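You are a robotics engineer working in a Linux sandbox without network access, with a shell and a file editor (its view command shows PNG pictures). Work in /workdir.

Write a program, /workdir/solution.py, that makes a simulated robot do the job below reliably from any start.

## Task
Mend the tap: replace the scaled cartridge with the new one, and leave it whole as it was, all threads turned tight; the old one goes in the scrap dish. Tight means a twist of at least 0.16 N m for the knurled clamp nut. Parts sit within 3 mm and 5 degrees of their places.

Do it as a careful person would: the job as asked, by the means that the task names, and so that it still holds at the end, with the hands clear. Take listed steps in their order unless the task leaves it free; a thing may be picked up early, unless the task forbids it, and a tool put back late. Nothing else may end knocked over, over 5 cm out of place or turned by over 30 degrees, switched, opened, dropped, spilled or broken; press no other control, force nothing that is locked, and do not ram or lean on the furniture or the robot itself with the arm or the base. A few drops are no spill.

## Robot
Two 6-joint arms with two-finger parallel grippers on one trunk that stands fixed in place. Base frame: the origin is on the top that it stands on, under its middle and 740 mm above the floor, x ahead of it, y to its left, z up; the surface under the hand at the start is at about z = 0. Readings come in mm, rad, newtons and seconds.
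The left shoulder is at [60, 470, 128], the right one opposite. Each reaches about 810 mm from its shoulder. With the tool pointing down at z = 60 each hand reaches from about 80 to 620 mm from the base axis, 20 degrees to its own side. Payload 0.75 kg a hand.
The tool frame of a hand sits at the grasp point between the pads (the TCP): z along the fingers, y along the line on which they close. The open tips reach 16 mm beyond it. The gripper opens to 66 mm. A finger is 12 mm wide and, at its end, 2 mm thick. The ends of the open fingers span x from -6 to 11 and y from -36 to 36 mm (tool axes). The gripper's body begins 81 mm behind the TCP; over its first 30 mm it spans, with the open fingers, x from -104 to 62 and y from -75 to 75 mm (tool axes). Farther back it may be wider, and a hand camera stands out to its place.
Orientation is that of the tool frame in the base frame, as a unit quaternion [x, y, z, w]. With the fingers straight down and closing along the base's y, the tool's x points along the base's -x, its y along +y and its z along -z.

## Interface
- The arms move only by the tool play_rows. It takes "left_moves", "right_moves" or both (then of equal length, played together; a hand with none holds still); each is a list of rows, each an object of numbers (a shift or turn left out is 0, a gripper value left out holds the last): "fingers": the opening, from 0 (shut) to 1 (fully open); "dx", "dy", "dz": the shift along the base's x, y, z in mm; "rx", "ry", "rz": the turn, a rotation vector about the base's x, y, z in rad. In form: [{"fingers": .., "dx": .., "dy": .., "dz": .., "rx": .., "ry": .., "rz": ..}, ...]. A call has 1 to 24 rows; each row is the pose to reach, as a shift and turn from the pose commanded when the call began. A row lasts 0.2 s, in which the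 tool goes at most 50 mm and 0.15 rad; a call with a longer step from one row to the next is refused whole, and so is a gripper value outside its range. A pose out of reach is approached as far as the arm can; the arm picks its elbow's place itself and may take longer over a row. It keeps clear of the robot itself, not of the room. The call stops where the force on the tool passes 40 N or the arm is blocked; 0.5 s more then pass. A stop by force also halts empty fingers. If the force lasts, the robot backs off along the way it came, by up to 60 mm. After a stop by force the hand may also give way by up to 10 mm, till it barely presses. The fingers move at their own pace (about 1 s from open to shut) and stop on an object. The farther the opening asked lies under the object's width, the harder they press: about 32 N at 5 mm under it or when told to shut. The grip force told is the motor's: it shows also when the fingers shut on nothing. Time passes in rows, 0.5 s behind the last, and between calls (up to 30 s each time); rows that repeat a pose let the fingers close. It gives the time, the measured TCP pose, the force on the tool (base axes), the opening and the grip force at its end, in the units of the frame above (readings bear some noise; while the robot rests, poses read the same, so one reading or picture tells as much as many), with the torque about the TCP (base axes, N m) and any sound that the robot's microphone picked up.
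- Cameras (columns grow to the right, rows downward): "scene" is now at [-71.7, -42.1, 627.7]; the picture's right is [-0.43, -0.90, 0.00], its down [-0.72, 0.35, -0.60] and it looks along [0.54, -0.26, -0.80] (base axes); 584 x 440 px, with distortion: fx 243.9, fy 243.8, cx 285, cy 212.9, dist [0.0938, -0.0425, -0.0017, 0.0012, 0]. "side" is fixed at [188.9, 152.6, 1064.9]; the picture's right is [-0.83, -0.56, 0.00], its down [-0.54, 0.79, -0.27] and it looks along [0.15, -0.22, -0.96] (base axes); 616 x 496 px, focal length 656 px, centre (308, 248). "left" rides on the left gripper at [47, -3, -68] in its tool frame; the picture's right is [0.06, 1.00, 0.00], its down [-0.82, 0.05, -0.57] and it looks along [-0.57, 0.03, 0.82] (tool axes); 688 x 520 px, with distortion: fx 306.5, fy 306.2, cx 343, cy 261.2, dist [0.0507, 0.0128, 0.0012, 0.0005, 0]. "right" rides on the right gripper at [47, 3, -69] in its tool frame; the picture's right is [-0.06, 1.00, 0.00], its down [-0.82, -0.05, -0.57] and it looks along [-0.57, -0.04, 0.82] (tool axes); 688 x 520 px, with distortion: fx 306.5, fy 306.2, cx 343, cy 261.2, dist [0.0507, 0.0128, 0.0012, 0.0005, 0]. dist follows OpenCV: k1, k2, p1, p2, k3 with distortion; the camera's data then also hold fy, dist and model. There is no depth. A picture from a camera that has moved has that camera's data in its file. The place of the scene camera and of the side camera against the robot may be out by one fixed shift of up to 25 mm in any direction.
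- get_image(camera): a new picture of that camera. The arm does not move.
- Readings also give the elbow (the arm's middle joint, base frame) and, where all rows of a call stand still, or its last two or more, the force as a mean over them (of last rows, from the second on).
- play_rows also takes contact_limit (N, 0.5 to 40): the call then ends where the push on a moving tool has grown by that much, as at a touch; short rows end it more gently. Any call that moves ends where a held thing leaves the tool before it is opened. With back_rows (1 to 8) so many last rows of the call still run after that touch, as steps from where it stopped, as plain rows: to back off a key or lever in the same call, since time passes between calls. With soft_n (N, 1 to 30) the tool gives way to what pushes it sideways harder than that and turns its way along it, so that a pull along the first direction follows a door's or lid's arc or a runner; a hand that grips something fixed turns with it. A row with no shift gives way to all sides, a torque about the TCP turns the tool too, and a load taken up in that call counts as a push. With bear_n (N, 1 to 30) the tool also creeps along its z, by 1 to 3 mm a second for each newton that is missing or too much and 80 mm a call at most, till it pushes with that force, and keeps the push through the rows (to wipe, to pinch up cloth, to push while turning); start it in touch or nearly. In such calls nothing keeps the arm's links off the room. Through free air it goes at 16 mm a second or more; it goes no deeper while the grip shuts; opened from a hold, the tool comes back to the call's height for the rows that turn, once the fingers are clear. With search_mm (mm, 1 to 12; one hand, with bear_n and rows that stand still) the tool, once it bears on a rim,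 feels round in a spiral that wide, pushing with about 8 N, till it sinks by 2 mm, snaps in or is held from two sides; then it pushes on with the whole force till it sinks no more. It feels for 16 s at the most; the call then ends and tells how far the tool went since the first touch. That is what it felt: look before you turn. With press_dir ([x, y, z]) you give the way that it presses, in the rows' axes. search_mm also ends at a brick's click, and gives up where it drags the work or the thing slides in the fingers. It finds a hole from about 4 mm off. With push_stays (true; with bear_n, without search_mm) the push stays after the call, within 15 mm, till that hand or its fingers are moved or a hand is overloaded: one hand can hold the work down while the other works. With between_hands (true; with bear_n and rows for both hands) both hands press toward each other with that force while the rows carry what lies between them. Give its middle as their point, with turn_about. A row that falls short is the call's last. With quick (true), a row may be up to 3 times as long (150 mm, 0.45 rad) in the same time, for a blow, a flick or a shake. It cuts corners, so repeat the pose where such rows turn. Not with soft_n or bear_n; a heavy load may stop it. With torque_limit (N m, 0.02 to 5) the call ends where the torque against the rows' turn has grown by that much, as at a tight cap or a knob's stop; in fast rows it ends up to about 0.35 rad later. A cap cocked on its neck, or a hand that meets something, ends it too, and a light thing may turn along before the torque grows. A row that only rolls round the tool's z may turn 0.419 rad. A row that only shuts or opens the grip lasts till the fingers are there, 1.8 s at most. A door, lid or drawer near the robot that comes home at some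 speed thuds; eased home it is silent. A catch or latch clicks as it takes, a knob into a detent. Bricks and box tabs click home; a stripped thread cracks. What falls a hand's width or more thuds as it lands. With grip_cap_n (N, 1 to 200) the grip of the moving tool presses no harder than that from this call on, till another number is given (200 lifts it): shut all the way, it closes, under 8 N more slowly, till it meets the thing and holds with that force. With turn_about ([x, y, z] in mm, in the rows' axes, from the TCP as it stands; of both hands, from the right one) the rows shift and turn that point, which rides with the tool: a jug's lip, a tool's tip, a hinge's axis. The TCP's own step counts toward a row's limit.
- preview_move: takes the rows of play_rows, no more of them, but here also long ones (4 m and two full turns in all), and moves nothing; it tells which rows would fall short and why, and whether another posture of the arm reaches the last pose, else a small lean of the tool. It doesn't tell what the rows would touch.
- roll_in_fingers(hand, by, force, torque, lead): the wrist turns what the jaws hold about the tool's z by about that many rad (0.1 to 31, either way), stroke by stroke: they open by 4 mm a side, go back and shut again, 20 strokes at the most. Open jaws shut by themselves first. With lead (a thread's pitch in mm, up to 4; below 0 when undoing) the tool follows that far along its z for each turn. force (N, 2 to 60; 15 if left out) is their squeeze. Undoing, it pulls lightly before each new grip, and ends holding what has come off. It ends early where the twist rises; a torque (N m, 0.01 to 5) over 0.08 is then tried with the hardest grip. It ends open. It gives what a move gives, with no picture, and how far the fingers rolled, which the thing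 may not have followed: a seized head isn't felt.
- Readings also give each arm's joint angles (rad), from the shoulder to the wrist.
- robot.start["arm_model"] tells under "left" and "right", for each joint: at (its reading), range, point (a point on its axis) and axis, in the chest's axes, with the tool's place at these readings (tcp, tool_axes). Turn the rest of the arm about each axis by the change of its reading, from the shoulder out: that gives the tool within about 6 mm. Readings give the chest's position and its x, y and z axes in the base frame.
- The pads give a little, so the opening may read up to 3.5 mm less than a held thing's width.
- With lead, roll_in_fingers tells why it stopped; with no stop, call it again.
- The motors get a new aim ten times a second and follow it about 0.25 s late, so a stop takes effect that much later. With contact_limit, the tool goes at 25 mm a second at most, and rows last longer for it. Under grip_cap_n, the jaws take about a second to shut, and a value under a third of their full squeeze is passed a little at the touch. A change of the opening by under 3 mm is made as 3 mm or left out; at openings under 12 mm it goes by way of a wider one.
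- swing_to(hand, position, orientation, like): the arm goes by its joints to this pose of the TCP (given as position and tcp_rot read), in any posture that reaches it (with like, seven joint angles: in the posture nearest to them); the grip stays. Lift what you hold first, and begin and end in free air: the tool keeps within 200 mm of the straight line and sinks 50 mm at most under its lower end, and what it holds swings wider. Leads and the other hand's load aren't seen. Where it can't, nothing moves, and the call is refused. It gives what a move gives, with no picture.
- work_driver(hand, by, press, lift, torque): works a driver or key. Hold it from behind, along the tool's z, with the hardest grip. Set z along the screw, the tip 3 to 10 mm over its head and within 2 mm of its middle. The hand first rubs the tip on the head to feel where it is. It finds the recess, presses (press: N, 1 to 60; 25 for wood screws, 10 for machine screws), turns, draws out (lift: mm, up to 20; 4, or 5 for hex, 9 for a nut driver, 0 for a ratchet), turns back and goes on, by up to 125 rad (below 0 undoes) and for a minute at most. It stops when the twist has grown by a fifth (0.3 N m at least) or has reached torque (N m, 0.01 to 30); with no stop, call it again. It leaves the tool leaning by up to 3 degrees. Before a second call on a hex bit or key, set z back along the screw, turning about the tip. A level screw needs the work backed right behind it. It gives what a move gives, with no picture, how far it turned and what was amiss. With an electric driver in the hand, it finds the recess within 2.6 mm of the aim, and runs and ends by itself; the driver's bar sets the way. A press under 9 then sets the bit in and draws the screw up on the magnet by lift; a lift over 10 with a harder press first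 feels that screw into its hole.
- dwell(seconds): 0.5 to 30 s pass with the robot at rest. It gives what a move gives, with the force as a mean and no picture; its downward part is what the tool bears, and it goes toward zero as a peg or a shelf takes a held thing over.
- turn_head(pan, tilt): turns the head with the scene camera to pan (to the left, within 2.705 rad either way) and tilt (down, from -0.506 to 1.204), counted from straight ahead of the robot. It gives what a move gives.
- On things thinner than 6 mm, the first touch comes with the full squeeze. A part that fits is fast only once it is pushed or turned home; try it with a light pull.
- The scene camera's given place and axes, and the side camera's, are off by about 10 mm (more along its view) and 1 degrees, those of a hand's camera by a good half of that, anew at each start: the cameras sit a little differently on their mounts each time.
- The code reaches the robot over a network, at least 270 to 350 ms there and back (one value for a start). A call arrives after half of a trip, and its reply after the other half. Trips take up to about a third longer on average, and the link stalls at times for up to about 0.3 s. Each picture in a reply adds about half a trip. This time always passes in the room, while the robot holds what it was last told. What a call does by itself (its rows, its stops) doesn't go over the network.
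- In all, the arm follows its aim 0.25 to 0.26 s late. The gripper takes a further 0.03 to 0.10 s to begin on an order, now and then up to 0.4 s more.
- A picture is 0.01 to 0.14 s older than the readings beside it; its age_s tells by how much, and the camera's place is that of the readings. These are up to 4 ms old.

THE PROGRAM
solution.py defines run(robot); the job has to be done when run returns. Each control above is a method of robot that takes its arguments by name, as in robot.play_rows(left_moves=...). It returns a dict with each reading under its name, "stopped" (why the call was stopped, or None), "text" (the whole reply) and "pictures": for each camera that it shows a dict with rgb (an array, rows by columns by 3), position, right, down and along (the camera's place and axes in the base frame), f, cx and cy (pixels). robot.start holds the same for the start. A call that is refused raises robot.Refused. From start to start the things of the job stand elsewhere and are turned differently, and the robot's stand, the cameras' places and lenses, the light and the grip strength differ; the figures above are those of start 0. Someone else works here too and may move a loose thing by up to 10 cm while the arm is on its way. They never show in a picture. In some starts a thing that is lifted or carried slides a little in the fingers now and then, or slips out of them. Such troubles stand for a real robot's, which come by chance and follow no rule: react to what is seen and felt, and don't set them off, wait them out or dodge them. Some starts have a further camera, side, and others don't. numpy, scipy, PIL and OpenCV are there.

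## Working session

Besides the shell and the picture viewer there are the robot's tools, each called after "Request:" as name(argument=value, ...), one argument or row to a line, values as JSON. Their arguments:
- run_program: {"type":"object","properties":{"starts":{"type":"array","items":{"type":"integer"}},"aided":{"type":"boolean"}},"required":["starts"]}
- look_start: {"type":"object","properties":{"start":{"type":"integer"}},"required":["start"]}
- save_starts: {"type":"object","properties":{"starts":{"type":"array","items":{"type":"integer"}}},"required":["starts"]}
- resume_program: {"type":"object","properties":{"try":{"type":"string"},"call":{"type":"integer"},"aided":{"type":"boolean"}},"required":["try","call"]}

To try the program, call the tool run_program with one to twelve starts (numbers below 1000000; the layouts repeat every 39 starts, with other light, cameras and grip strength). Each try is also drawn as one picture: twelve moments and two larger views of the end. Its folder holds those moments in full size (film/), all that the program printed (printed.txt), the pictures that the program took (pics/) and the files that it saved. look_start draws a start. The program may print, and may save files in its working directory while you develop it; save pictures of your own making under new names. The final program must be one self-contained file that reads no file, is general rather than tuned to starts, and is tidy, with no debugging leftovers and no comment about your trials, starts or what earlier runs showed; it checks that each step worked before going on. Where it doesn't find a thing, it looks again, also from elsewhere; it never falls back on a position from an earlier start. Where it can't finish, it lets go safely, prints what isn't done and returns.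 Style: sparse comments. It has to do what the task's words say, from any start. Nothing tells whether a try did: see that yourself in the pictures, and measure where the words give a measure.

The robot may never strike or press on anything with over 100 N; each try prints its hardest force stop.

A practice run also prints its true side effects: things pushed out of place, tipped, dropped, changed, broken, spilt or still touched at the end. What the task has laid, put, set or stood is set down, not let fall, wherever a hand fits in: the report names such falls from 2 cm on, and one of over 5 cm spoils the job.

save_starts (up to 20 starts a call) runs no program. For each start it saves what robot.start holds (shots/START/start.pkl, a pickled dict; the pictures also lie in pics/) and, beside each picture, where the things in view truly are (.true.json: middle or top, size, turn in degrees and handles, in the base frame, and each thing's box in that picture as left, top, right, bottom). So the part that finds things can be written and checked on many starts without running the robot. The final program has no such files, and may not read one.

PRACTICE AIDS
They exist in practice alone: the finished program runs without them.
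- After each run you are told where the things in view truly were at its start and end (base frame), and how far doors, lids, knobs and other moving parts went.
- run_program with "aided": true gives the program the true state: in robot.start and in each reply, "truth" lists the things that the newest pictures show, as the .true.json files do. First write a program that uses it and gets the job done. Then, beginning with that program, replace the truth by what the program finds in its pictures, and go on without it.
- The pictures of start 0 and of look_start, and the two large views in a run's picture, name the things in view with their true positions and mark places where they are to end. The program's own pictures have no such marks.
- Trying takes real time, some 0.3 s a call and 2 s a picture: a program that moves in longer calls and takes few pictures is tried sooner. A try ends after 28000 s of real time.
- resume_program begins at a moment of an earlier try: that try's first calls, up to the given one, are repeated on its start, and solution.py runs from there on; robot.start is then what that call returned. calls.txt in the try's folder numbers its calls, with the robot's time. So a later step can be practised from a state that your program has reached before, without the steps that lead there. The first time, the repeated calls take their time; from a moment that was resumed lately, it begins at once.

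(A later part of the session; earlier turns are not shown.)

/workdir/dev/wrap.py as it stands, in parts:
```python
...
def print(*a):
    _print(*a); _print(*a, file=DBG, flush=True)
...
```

Request:
run_program(
  starts=[323,324,325,326,327,328,329,330,331,332,335,337],
)

```text
start 323: the program ran to its end; ended at 959 s after 519 calls; force stops 0; side effects: none; picture: runs/045_start323/film.png
truly, at the start (base frame, mm): mixer tap body middle [340.0, 102.0, 62.0], turned -66.0 degrees; new cartridge middle [359.0, -126.0, 45.0], turned -147.0 degrees; chrome shroud middle [353.0, 72.0, 129.0], turned -66.0 degrees; tap lever middle [338.0, 105.0, 179.0], turned -66.0 degrees; scrap dish top [245.0, -189.0, 12.0], turned -93.0 degrees; scrap dish middle [245.0, -189.0, 19.0], turned -93.0 degrees; green work board middle [339.0, 56.0, 4.0], turned -93.0 degrees; leaflet middle [635.0, 50.0, 133.0], turned -90.0 degrees; blue pyjama top middle [360.0, 542.0, 36.0], its own corners (two of the hem, then the upper outer ends) [[355.0, 621.0, 5.0], [364.0, 549.0, 5.0], [261.0, 492.0, 5.0], [436.0, 596.0, 5.0]], the middle of its top edge [338.0, 458.0, 9.0], 20% lying open
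truly, at the end (base frame, mm): mixer tap body middle [340.0, 102.0, 62.0], turned -66.0 degrees; new cartridge middle [353.0, 72.0, 135.0], turned -147.0 degrees; chrome shroud middle [353.0, 72.0, 129.0], turned -66.0 degrees; tap lever middle [339.0, 105.0, 179.0], turned -66.0 degrees; scaled cartridge middle [247.0, -189.0, 49.0], turned -66.0 degrees; scrap dish top [245.0, -189.0, 12.0], turned -93.0 degrees; blue pyjama top middle [360.0, 542.0, 36.0], its own corners (two of the hem, then the upper outer ends) [[355.0, 621.0, 5.0], [364.0, 549.0, 5.0], [261.0, 492.0, 5.0], [436.0, 596.0, 5.0]], the middle of its top edge [338.0, 458.0, 9.0], 20% lying open; washing tub middle [350.0, 545.0, 42.0], turned 180.0 degrees; peg tray middle [340.0, -460.0, 15.0], turned -90.0 degrees; peg middle [225.0, -450.0, 8.0], turned -100.0 degrees; scrap dish middle [245.0, -189.0, 19.0], turned -93.0 degrees

start 324: the program ran to its end; ended at 1058 s after 582 calls; force stops 0; side effects: none; picture: runs/045_start324/film.png
truly, at the start (base frame, mm): mixer tap body middle [257.0, 117.0, 62.0], turned -87.0 degrees; new cartridge middle [416.0, -136.0, 45.0], turned -53.0 degrees; chrome shroud middle [259.0, 84.0, 129.0], turned -87.0 degrees; tap lever middle [257.0, 120.0, 179.0], turned -87.0 degrees; scrap dish top [278.0, -190.0, 12.0], turned -87.0 degrees; peg tray middle [340.0, -460.0, 15.0], turned -90.0 degrees; peg middle [225.0, -450.0, 8.0], turned -100.0 degrees; green work board middle [347.0, 63.0, 4.0], turned -87.0 degrees; scrap dish middle [278.0, -190.0, 19.0], turned -87.0 degrees; leaflet middle [645.0, 29.0, 133.0], turned -90.0 degrees
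truly, at the end (base frame, mm): mixer tap body middle [258.0, 117.0, 62.0], turned -87.0 degrees; new cartridge middle [259.0, 85.0, 135.0], turned -46.0 degrees; chrome shroud middle [260.0, 85.0, 129.0], turned -91.0 degrees; tap lever middle [258.0, 121.0, 179.0], turned -87.0 degrees; scaled cartridge middle [282.0, -191.0, 49.0], turned -86.0 degrees; scrap dish top [278.0, -190.0, 12.0], turned -88.0 degrees; blue pyjama top middle [359.0, 542.0, 36.0], its own corners (two of the hem, then the upper outer ends) [[354.0, 621.0, 5.0], [364.0, 549.0, 5.0], [261.0, 493.0, 5.0], [436.0, 597.0, 5.0]], the middle of its top edge [338.0, 458.0, 9.0], 20% lying open; washing tub middle [350.0, 545.0, 42.0], turned 180.0 degrees; peg tray middle [340.0, -460.0, 15.0], turned -90.0 degrees; peg middle [225.0, -450.0, 8.0], turned -100.0 degrees; scrap dish middle [278.0, -190.0, 19.0], turned -88.0 degrees
Trying again: the scrap dish has been moved
Trying again: the scrap dish has been moved
Trying again: the clamp nut isn't where it should be

start 325: the program ran to its end; ended at 971 s after 533 calls; force stops 0; side effects: none; picture: runs/045_start325/film.png
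truly, at the start (base frame, mm): mixer tap body middle [290.0, 68.0, 62.0], turned -55.0 degrees; new cartridge middle [439.0, -135.0, 45.0], turned -162.0 degrees; chrome shroud middle [308.0, 41.0, 129.0], turned -55.0 degrees; tap lever middle [288.0, 71.0, 179.0], turned -55.0 degrees; scrap dish top [238.0, -239.0, 12.0], turned -94.0 degrees; green work board middle [335.0, 5.0, 4.0], turned -94.0 degrees; scrap dish middle [238.0, -239.0, 19.0], turned -94.0 degrees; leaflet middle [635.0, 50.0, 133.0], turned -90.0 degrees
truly, at the end (base frame, mm): mixer tap body middle [290.0, 68.0, 62.0], turned -55.0 degrees; new cartridge middle [308.0, 41.0, 135.0], turned -162.0 degrees; chrome shroud middle [308.0, 41.0, 129.0], turned -61.0 degrees; tap lever middle [288.0, 71.0, 179.0], turned -56.0 degrees; scaled cartridge middle [241.0, -238.0, 49.0], turned -56.0 degrees; scrap dish top [238.0, -239.0, 12.0], turned -94.0 degrees; blue pyjama top middle [360.0, 542.0, 36.0], its own corners (two of the hem, then the upper outer ends) [[355.0, 621.0, 5.0], [364.0, 549.0, 5.0], [261.0, 492.0, 5.0], [436.0, 596.0, 5.0]], the middle of its top edge [338.0, 458.0, 9.0], 20% lying open; washing tub middle [350.0, 545.0, 42.0], turned 180.0 degrees; peg tray middle [340.0, -460.0, 15.0], turned -90.0 degrees; peg middle [225.0, -450.0, 8.0], turned -100.0 degrees; scrap dish middle [238.0, -239.0, 19.0], turned -94.0 degrees
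Trying again: the place for the clamp nut is taken
Trying again: the fingers reach past the thrust collar

start 326: the program ran to its end; ended at 976 s after 540 calls; force stops 0; side effects: none; picture: runs/045_start326/film.png
truly, at the start (base frame, mm): mixer tap body middle [274.0, 126.0, 62.0], turned -97.0 degrees; new cartridge middle [390.0, -79.0, 45.0], turned 143.0 degrees; chrome shroud middle [270.0, 94.0, 129.0], turned -97.0 degrees; tap lever middle [274.0, 130.0, 179.0], turned -97.0 degrees; scrap dish top [275.0, -195.0, 12.0], turned -85.0 degrees; peg tray middle [340.0, -460.0, 15.0], turned -90.0 degrees; peg middle [225.0, -450.0, 8.0], turned -100.0 degrees; green work board middle [332.0, 62.0, 4.0], turned -85.0 degrees; scrap dish middle [275.0, -195.0, 19.0], turned -85.0 degrees; leaflet middle [642.0, 32.0, 133.0], turned -91.0 degrees
truly, at the end (base frame, mm): mixer tap body middle [273.0, 126.0, 62.0], turned -98.0 degrees; new cartridge middle [269.0, 94.0, 135.0], turned 143.0 degrees; chrome shroud middle [269.0, 94.0, 129.0], turned -98.0 degrees; tap lever middle [274.0, 129.0, 179.0], turned -98.0 degrees; scaled cartridge middle [274.0, -194.0, 49.0], turned -98.0 degrees; scrap dish top [275.0, -194.0, 12.0], turned -85.0 degrees; blue pyjama top middle [359.0, 542.0, 36.0], its own corners (two of the hem, then the upper outer ends) [[354.0, 621.0, 5.0], [364.0, 549.0, 5.0], [261.0, 493.0, 5.0], [436.0, 597.0, 5.0]], the middle of its top edge [338.0, 458.0, 9.0], 20% lying open; washing tub middle [350.0, 545.0, 42.0], turned 180.0 degrees; peg tray middle [340.0, -460.0, 15.0], turned -90.0 degrees; peg middle [225.0, -450.0, 8.0], turned -100.0 degrees; scrap dish middle [275.0, -194.0,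 19.0], turned -85.0 degrees

start 327: the program ran to its end; ended at 916 s after 498 calls; force stops 0; side effects: none; picture: runs/045_start327/film.png
truly, at the start (base frame, mm): mixer tap body middle [317.0, 42.0, 62.0], turned -127.0 degrees; new cartridge middle [360.0, -100.0, 45.0], turned 125.0 degrees; chrome shroud middle [297.0, 16.0, 129.0], turned -127.0 degrees; tap lever middle [319.0, 45.0, 179.0], turned -127.0 degrees; scrap dish top [271.0, -199.0, 12.0], turned -91.0 degrees; scrap dish middle [271.0, -199.0, 19.0], turned -91.0 degrees; green work board middle [355.0, 49.0, 4.0], turned -91.0 degrees; leaflet middle [635.0, 50.0, 133.0], turned -90.0 degrees; peg middle [225.0, -450.0, 8.0], turned -100.0 degrees
truly, at the end (base frame, mm): mixer tap body middle [317.0, 42.0, 62.0], turned -127.0 degrees; new cartridge middle [297.0, 16.0, 135.0], turned 125.0 degrees; chrome shroud middle [297.0, 16.0, 129.0], turned -127.0 degrees; tap lever middle [318.0, 45.0, 179.0], turned -126.0 degrees; scaled cartridge middle [270.0, -198.0, 49.0], turned -127.0 degrees; scrap dish top [271.0, -199.0, 12.0], turned -91.0 degrees; blue pyjama top middle [360.0, 542.0, 36.0], its own corners (two of the hem, then the upper outer ends) [[355.0, 621.0, 5.0], [364.0, 549.0, 5.0], [261.0, 492.0, 5.0], [436.0, 596.0, 5.0]], the middle of its top edge [338.0, 458.0, 9.0], 20% lying open; washing tub middle [350.0, 545.0, 42.0], turned 180.0 degrees; peg tray middle [340.0, -460.0, 15.0], turned -90.0 degrees; peg middle [225.0, -450.0, 8.0], turned -100.0 degrees; scrap dish middle [271.0, -199.0, 19.0], turned -91.0 degrees

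start 328: the program ran to its end; ended at 972 s after 533 calls; force stops 0; side effects: none; picture: runs/045_start328/film.png
truly, at the start (base frame, mm): mixer tap body middle [386.0, -96.0, 62.0], turned -104.0 degrees; new cartridge middle [451.0, -271.0, 45.0], turned 165.0 degrees; chrome shroud middle [378.0, -128.0, 129.0], turned -104.0 degrees; tap lever middle [386.0, -93.0, 179.0], turned -104.0 degrees; scrap dish top [254.0, -315.0, 12.0], turned -92.0 degrees; blue pyjama top middle [360.0, 442.0, 36.0], its own corners (two of the hem, then the upper outer ends) [[355.0, 521.0, 5.0], [364.0, 449.0, 5.0], [261.0, 392.0, 5.0], [436.0, 496.0, 5.0]], the middle of its top edge [338.0, 358.0, 9.0], 20% lying open; washing tub middle [350.0, 445.0, 42.0], turned 180.0 degrees; scrap dish middle [254.0, -315.0, 19.0], turned -92.0 degrees; green work board middle [343.0, -68.0, 4.0], turned -92.0 degrees; peg tray middle [340.0, -560.0, 15.0], turned -90.0 degrees; peg middle [225.0, -550.0, 8.0], turned -100.0 degrees; leaflet middle [636.0, -58.0, 133.0], turned -90.0 degrees
truly, at the end (base frame, mm): mixer tap body middle [386.0, -96.0, 62.0], turned -104.0 degrees; new cartridge middle [378.0, -128.0, 135.0], turned 164.0 degrees; chrome shroud middle [378.0, -127.0, 129.0], turned -104.0 degrees; tap lever middle [387.0, -93.0, 179.0], turned -104.0 degrees; scaled cartridge middle [255.0, -315.0, 49.0], turned -105.0 degrees; scrap dish top [255.0, -315.0, 12.0], turned -92.0 degrees; blue pyjama top middle [360.0, 442.0, 36.0], its own corners (two of the hem, then the upper outer ends) [[355.0, 521.0, 5.0], [364.0, 449.0, 5.0], [261.0, 392.0, 5.0], [436.0, 496.0, 5.0]], the middle of its top edge [338.0, 358.0, 9.0], 20%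 lying open; washing tub middle [350.0, 445.0, 42.0], turned 180.0 degrees; peg tray middle [340.0, -560.0, 15.0], turned -90.0 degrees; peg middle [225.0, -550.0, 8.0], turned -100.0 degrees; scrap dish middle [255.0, -315.0, 19.0], turned -92.0 degrees

start 329: the program ran to its end; ended at 1054 s after 575 calls; force stops 0; side effects: none; picture: runs/045_start329/film.png
truly, at the start (base frame, mm): mixer tap body middle [399.0, 139.0, 62.0], turned -133.0 degrees; new cartridge middle [442.0, -35.0, 45.0], turned 179.0 degrees; chrome shroud middle [377.0, 116.0, 129.0], turned -133.0 degrees; tap lever middle [401.0, 142.0, 179.0], turned -133.0 degrees; scrap dish top [285.0, -200.0, 12.0], turned -90.0 degrees; peg tray middle [340.0, -460.0, 15.0], turned -90.0 degrees; peg middle [225.0, -450.0, 8.0], turned -100.0 degrees; green work board middle [365.0, 50.0, 4.0], turned -90.0 degrees; scrap dish middle [285.0, -200.0, 19.0], turned -90.0 degrees; blue pyjama top middle [359.0, 542.0, 36.0], its own corners (two of the hem, then the upper outer ends) [[354.0, 621.0, 5.0], [364.0, 549.0, 5.0], [261.0, 493.0, 5.0], [436.0, 597.0, 5.0]], the middle of its top edge [338.0, 458.0, 9.0], 20% lying open; washing tub middle [350.0, 545.0, 42.0], turned 180.0 degrees; leaflet middle [638.0, 53.0, 133.0], turned -89.0 degrees
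truly, at the end (base frame, mm): mixer tap body middle [398.0, 138.0, 62.0], turned -132.0 degrees; new cartridge middle [376.0, 114.0, 135.0], turned 179.0 degrees; chrome shroud middle [376.0, 114.0, 129.0], turned -131.0 degrees; tap lever middle [400.0, 140.0, 179.0], turned -133.0 degrees; scaled cartridge middle [285.0, -203.0, 49.0], turned -133.0 degrees; scrap dish top [285.0, -200.0, 12.0], turned -90.0 degrees; blue pyjama top middle [359.0, 542.0, 36.0], its own corners (two of the hem, then the upper outer ends) [[354.0, 621.0, 5.0], [364.0, 549.0, 5.0], [261.0, 493.0, 5.0], [436.0, 597.0, 5.0]], the middle of its top edge [338.0, 458.0, 9.0], 20% lying open; washing tub middle [350.0, 545.0, 42.0], turned 180.0 degrees; peg tray middle [340.0, -460.0, 15.0], turned -90.0 degrees; peg middle [225.0, -450.0, 8.0], turned -100.0 degrees; scrap dish middle [285.0, -200.0, 19.0], turned -90.0 degrees

start 330: the program ran to its end; ended at 1112 s after 607 calls; force stops 0; side effects: none; picture: runs/045_start330/film.png
truly, at the start (base frame, mm): mixer tap body middle [287.0, -26.0, 62.0], turned -96.0 degrees; new cartridge middle [399.0, -173.0, 45.0], turned -32.0 degrees; chrome shroud middle [284.0, -59.0, 129.0], turned -96.0 degrees; tap lever middle [288.0, -23.0, 179.0], turned -96.0 degrees; scrap dish top [269.0, -215.0, 12.0], turned -88.0 degrees; blue pyjama top middle [360.0, 542.0, 36.0], its own corners (two of the hem, then the upper outer ends) [[355.0, 621.0, 5.0], [364.0, 549.0, 5.0], [261.0, 492.0, 5.0], [436.0, 596.0, 5.0]], the middle of its top edge [338.0, 458.0, 9.0], 20% lying open; washing tub middle [350.0, 545.0, 42.0], turned 180.0 degrees; scrap dish middle [269.0, -215.0, 19.0], turned -88.0 degrees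; peg middle [225.0, -450.0, 8.0], turned -100.0 degrees; peg tray middle [340.0, -460.0, 15.0], turned -90.0 degrees; green work board middle [341.0, 38.0, 4.0], turned -88.0 degrees
truly, at the end (base frame, mm): mixer tap body middle [289.0, -35.0, 62.0], turned -90.0 degrees; new cartridge middle [288.0, -67.0, 135.0], turned -28.0 degrees; thrust collar middle [288.0, -66.0, 138.0], turned 179.0 degrees; knurled clamp nut middle [288.0, -67.0, 125.0], turned -124.0 degrees; chrome shroud middle [288.0, -67.0, 129.0], turned -90.0 degrees; tap lever middle [288.0, -31.0, 179.0], turned -89.0 degrees; scaled cartridge middle [270.0, -213.0, 49.0], turned -90.0 degrees; scrap dish top [269.0, -214.0, 12.0], turned -88.0 degrees; blue pyjama top middle [360.0, 542.0, 36.0], its own corners (two of the hem, then the upper outer ends) [[355.0, 621.0, 5.0], [364.0, 549.0, 5.0], [261.0, 492.0, 5.0], [436.0, 596.0, 5.0]], the middle of its top edge [338.0, 458.0, 9.0], 20% lying open; washing tub middle [350.0, 545.0, 42.0], turned 180.0 degrees; peg tray middle [340.0, -460.0, 15.0], turned -90.0 degrees; peg middle [225.0, -450.0, 8.0], turned -100.0 degrees; scrap dish middle [269.0, -214.0, 19.0], turned -88.0 degrees
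Trying again: the left arm stopped: stopped in row 7 (left hand): the held thing left the tool; the commanded pose is now the measured one

start 331: the program ran to its end; ended at 855 s after 487 calls; force stops 0; side effects: none; picture: runs/045_start331/film.png
truly, at the start (base frame, mm): mixer tap body middle [269.0, -101.0, 62.0], turned -93.0 degrees; new cartridge middle [367.0, -144.0, 45.0], turned -52.0 degrees; chrome shroud middle [267.0, -133.0, 129.0], turned -93.0 degrees; tap lever middle [269.0, -97.0, 179.0], turned -93.0 degrees; scrap dish top [233.0, -286.0, 12.0], turned -95.0 degrees; blue pyjama top middle [359.0, 442.0, 36.0], its own corners (two of the hem, then the upper outer ends) [[354.0, 521.0, 5.0], [364.0, 449.0, 5.0], [261.0, 393.0, 5.0], [436.0, 497.0, 5.0]], the middle of its top edge [338.0, 358.0, 9.0], 20% lying open; washing tub middle [350.0, 445.0, 42.0], turned 180.0 degrees; scrap dish middle [233.0, -286.0, 19.0], turned -95.0 degrees; peg middle [225.0, -550.0, 8.0], turned -100.0 degrees; peg tray middle [340.0, -560.0, 15.0], turned -90.0 degrees
truly, at the end (base frame, mm): mixer tap body middle [269.0, -101.0, 62.0], turned -93.0 degrees; new cartridge middle [267.0, -134.0, 135.0], turned -54.0 degrees; chrome shroud middle [267.0, -134.0, 129.0], turned -94.0 degrees; tap lever middle [269.0, -98.0, 179.0], turned -93.0 degrees; scaled cartridge middle [232.0, -286.0, 49.0], turned -93.0 degrees; scrap dish top [233.0, -286.0, 12.0], turned -95.0 degrees; blue pyjama top middle [359.0, 442.0, 36.0], its own corners (two of the hem, then the upper outer ends) [[354.0, 521.0, 5.0], [364.0, 449.0, 5.0], [261.0, 393.0, 5.0], [436.0, 497.0, 5.0]], the middle of its top edge [338.0, 358.0, 9.0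], 20% lying open; washing tub middle [350.0, 445.0, 42.0], turned 180.0 degrees; peg tray middle [340.0, -560.0, 15.0], turned -90.0 degrees; peg middle [225.0, -550.0, 8.0], turned -100.0 degrees; scrap dish middle [233.0, -286.0, 19.0], turned -95.0 degrees

start 332: the program ran to its end; ended at 963 s after 507 calls; force stops 0; side effects: none; picture: runs/045_start332/film.png
truly, at the start (base frame, mm): mixer tap body middle [286.0, 10.0, 62.0], turned -109.0 degrees; new cartridge middle [358.0, -165.0, 45.0], turned -143.0 degrees; chrome shroud middle [275.0, -20.0, 129.0], turned -109.0 degrees; tap lever middle [287.0, 13.0, 179.0], turned -109.0 degrees; scrap dish top [253.0, -189.0, 12.0], turned -92.0 degrees; scrap dish middle [253.0, -189.0, 19.0], turned -92.0 degrees; green work board middle [341.0, 59.0, 4.0], turned -92.0 degrees; leaflet middle [636.0, 54.0, 133.0], turned -89.0 degrees; peg middle [225.0, -450.0, 8.0], turned -100.0 degrees
truly, at the end (base frame, mm): mixer tap body middle [285.0, 10.0, 62.0], turned -110.0 degrees; new cartridge middle [274.0, -21.0, 135.0], turned -143.0 degrees; chrome shroud middle [274.0, -21.0, 129.0], turned -103.0 degrees; tap lever middle [287.0, 13.0, 179.0], turned -110.0 degrees; scaled cartridge middle [254.0, -187.0, 49.0], turned -109.0 degrees; scrap dish top [253.0, -189.0, 12.0], turned -92.0 degrees; blue pyjama top middle [359.0, 542.0, 36.0], its own corners (two of the hem, then the upper outer ends) [[354.0, 621.0, 5.0], [364.0, 549.0, 5.0], [261.0, 493.0, 5.0], [436.0, 597.0, 5.0]], the middle of its top edge [338.0, 458.0, 9.0], 20% lying open; washing tub middle [350.0, 545.0, 42.0], turned 180.0 degrees; peg tray middle [340.0, -460.0, 15.0], turned -90.0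 degrees; peg middle [225.0, -450.0, 8.0], turned -100.0 degrees; scrap dish middle [253.0, -189.0, 19.0], turned -92.0 degrees

start 335: the program ran to its end; ended at 993 s after 550 calls; force stops 0; side effects: none; picture: runs/045_start335/film.png
truly, at the start (base frame, mm): mixer tap body middle [350.0, -48.0, 62.0], turned -88.0 degrees; new cartridge middle [441.0, -191.0, 45.0], turned 9.0 degrees; chrome shroud middle [351.0, -80.0, 129.0], turned -88.0 degrees; tap lever middle [349.0, -45.0, 179.0], turned -88.0 degrees; scrap dish top [257.0, -373.0, 12.0], turned -88.0 degrees; blue pyjama top middle [360.0, 442.0, 36.0], its own corners (two of the hem, then the upper outer ends) [[355.0, 521.0, 5.0], [364.0, 449.0, 5.0], [261.0, 392.0, 5.0], [436.0, 496.0, 5.0]], the middle of its top edge [338.0, 358.0, 9.0], 20% lying open; washing tub middle [350.0, 445.0, 42.0], turned 180.0 degrees; green work board middle [331.0, -121.0, 4.0], turned -88.0 degrees; scrap dish middle [257.0, -373.0, 19.0], turned -88.0 degrees; leaflet middle [626.0, -56.0, 133.0], turned -89.0 degrees
truly, at the end (base frame, mm): mixer tap body middle [349.0, -50.0, 62.0], turned -89.0 degrees; new cartridge middle [349.0, -83.0, 135.0], turned 9.0 degrees; chrome shroud middle [349.0, -82.0, 129.0], turned -84.0 degrees; tap lever middle [349.0, -47.0, 179.0], turned -90.0 degrees; scaled cartridge middle [259.0, -375.0, 49.0], turned -93.0 degrees; scrap dish top [258.0, -374.0, 12.0], turned -89.0 degrees; blue pyjama top middle [360.0, 442.0, 36.0], its own corners (two of the hem, then the upper outer ends) [[355.0, 521.0, 5.0], [364.0, 449.0, 5.0], [261.0, 392.0, 5.0], [436.0, 496.0, 5.0]], the middle of its top edge [338.0, 358.0, 9.0], 20%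 lying open; washing tub middle [350.0, 445.0, 42.0], turned 180.0 degrees; scrap dish middle [258.0, -374.0, 19.0], turned -89.0 degrees; peg tray middle [340.0, -560.0, 15.0], turned -90.0 degrees; peg middle [225.0, -550.0, 8.0], turned -100.0 degrees
Trying again: the right arm stopped: stopped in row 4 (right hand): the held thing left the tool; the commanded pose is now the measured one

start 337: the program ran to its end; ended at 948 s after 539 calls; force stops 0; side effects: none; picture: runs/045_start337/film.png
truly, at the start (base frame, mm): mixer tap body middle [317.0, 15.0, 62.0], turned -42.0 degrees; new cartridge middle [426.0, -189.0, 45.0], turned -174.0 degrees; chrome shroud middle [341.0, -7.0, 129.0], turned -42.0 degrees; tap lever middle [314.0, 17.0, 179.0], turned -42.0 degrees; scrap dish top [274.0, -221.0, 12.0], turned -90.0 degrees; scrap dish middle [274.0, -221.0, 19.0], turned -90.0 degrees; green work board middle [355.0, 29.0, 4.0], turned -90.0 degrees; leaflet middle [644.0, -20.0, 133.0], turned -90.0 degrees
truly, at the end (base frame, mm): mixer tap body middle [316.0, 13.0, 62.0], turned -42.0 degrees; new cartridge middle [340.0, -9.0, 135.0], turned -175.0 degrees; chrome shroud middle [340.0, -9.0, 129.0], turned -43.0 degrees; tap lever middle [314.0, 15.0, 179.0], turned -42.0 degrees; scaled cartridge middle [275.0, -220.0, 49.0], turned -42.0 degrees; scrap dish top [274.0, -221.0, 12.0], turned -90.0 degrees; blue pyjama top middle [360.0, 492.0, 36.0], its own corners (two of the hem, then the upper outer ends) [[355.0, 571.0, 5.0], [364.0, 499.0, 5.0], [261.0, 442.0, 5.0], [436.0, 546.0, 5.0]], the middle of its top edge [338.0, 408.0, 9.0], 20% lying open; washing tub middle [350.0, 495.0, 42.0],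 turned 180.0 degrees; peg tray middle [340.0, -510.0, 15.0], turned -90.0 degrees; peg middle [225.0, -500.0, 8.0], turned -100.0 degrees; scrap dish middle [274.0, -221.0, 19.0], turned -90.0 degrees
```

```bash
cd /workdir && cmp solution.py solution_044.py && echo same && wc -l solution.py && python3 -c "import ast;ast.parse(open('solution.py').read());print('parses')" && grep -nE "open\(|np\.(load|save)|imwrite|imread|pickle|truth" solution.py; grep -nE "^(import|from) " solution.py; grep -c "#" solution.py
```

```text
same
1796 solution.py
parses
2:from contextlib import contextmanager, suppress
3:from copy import copy
4:from functools import partial
6:import cv2
7:import numpy as np
8:from scipy.spatial.transform import Rotation
8
```

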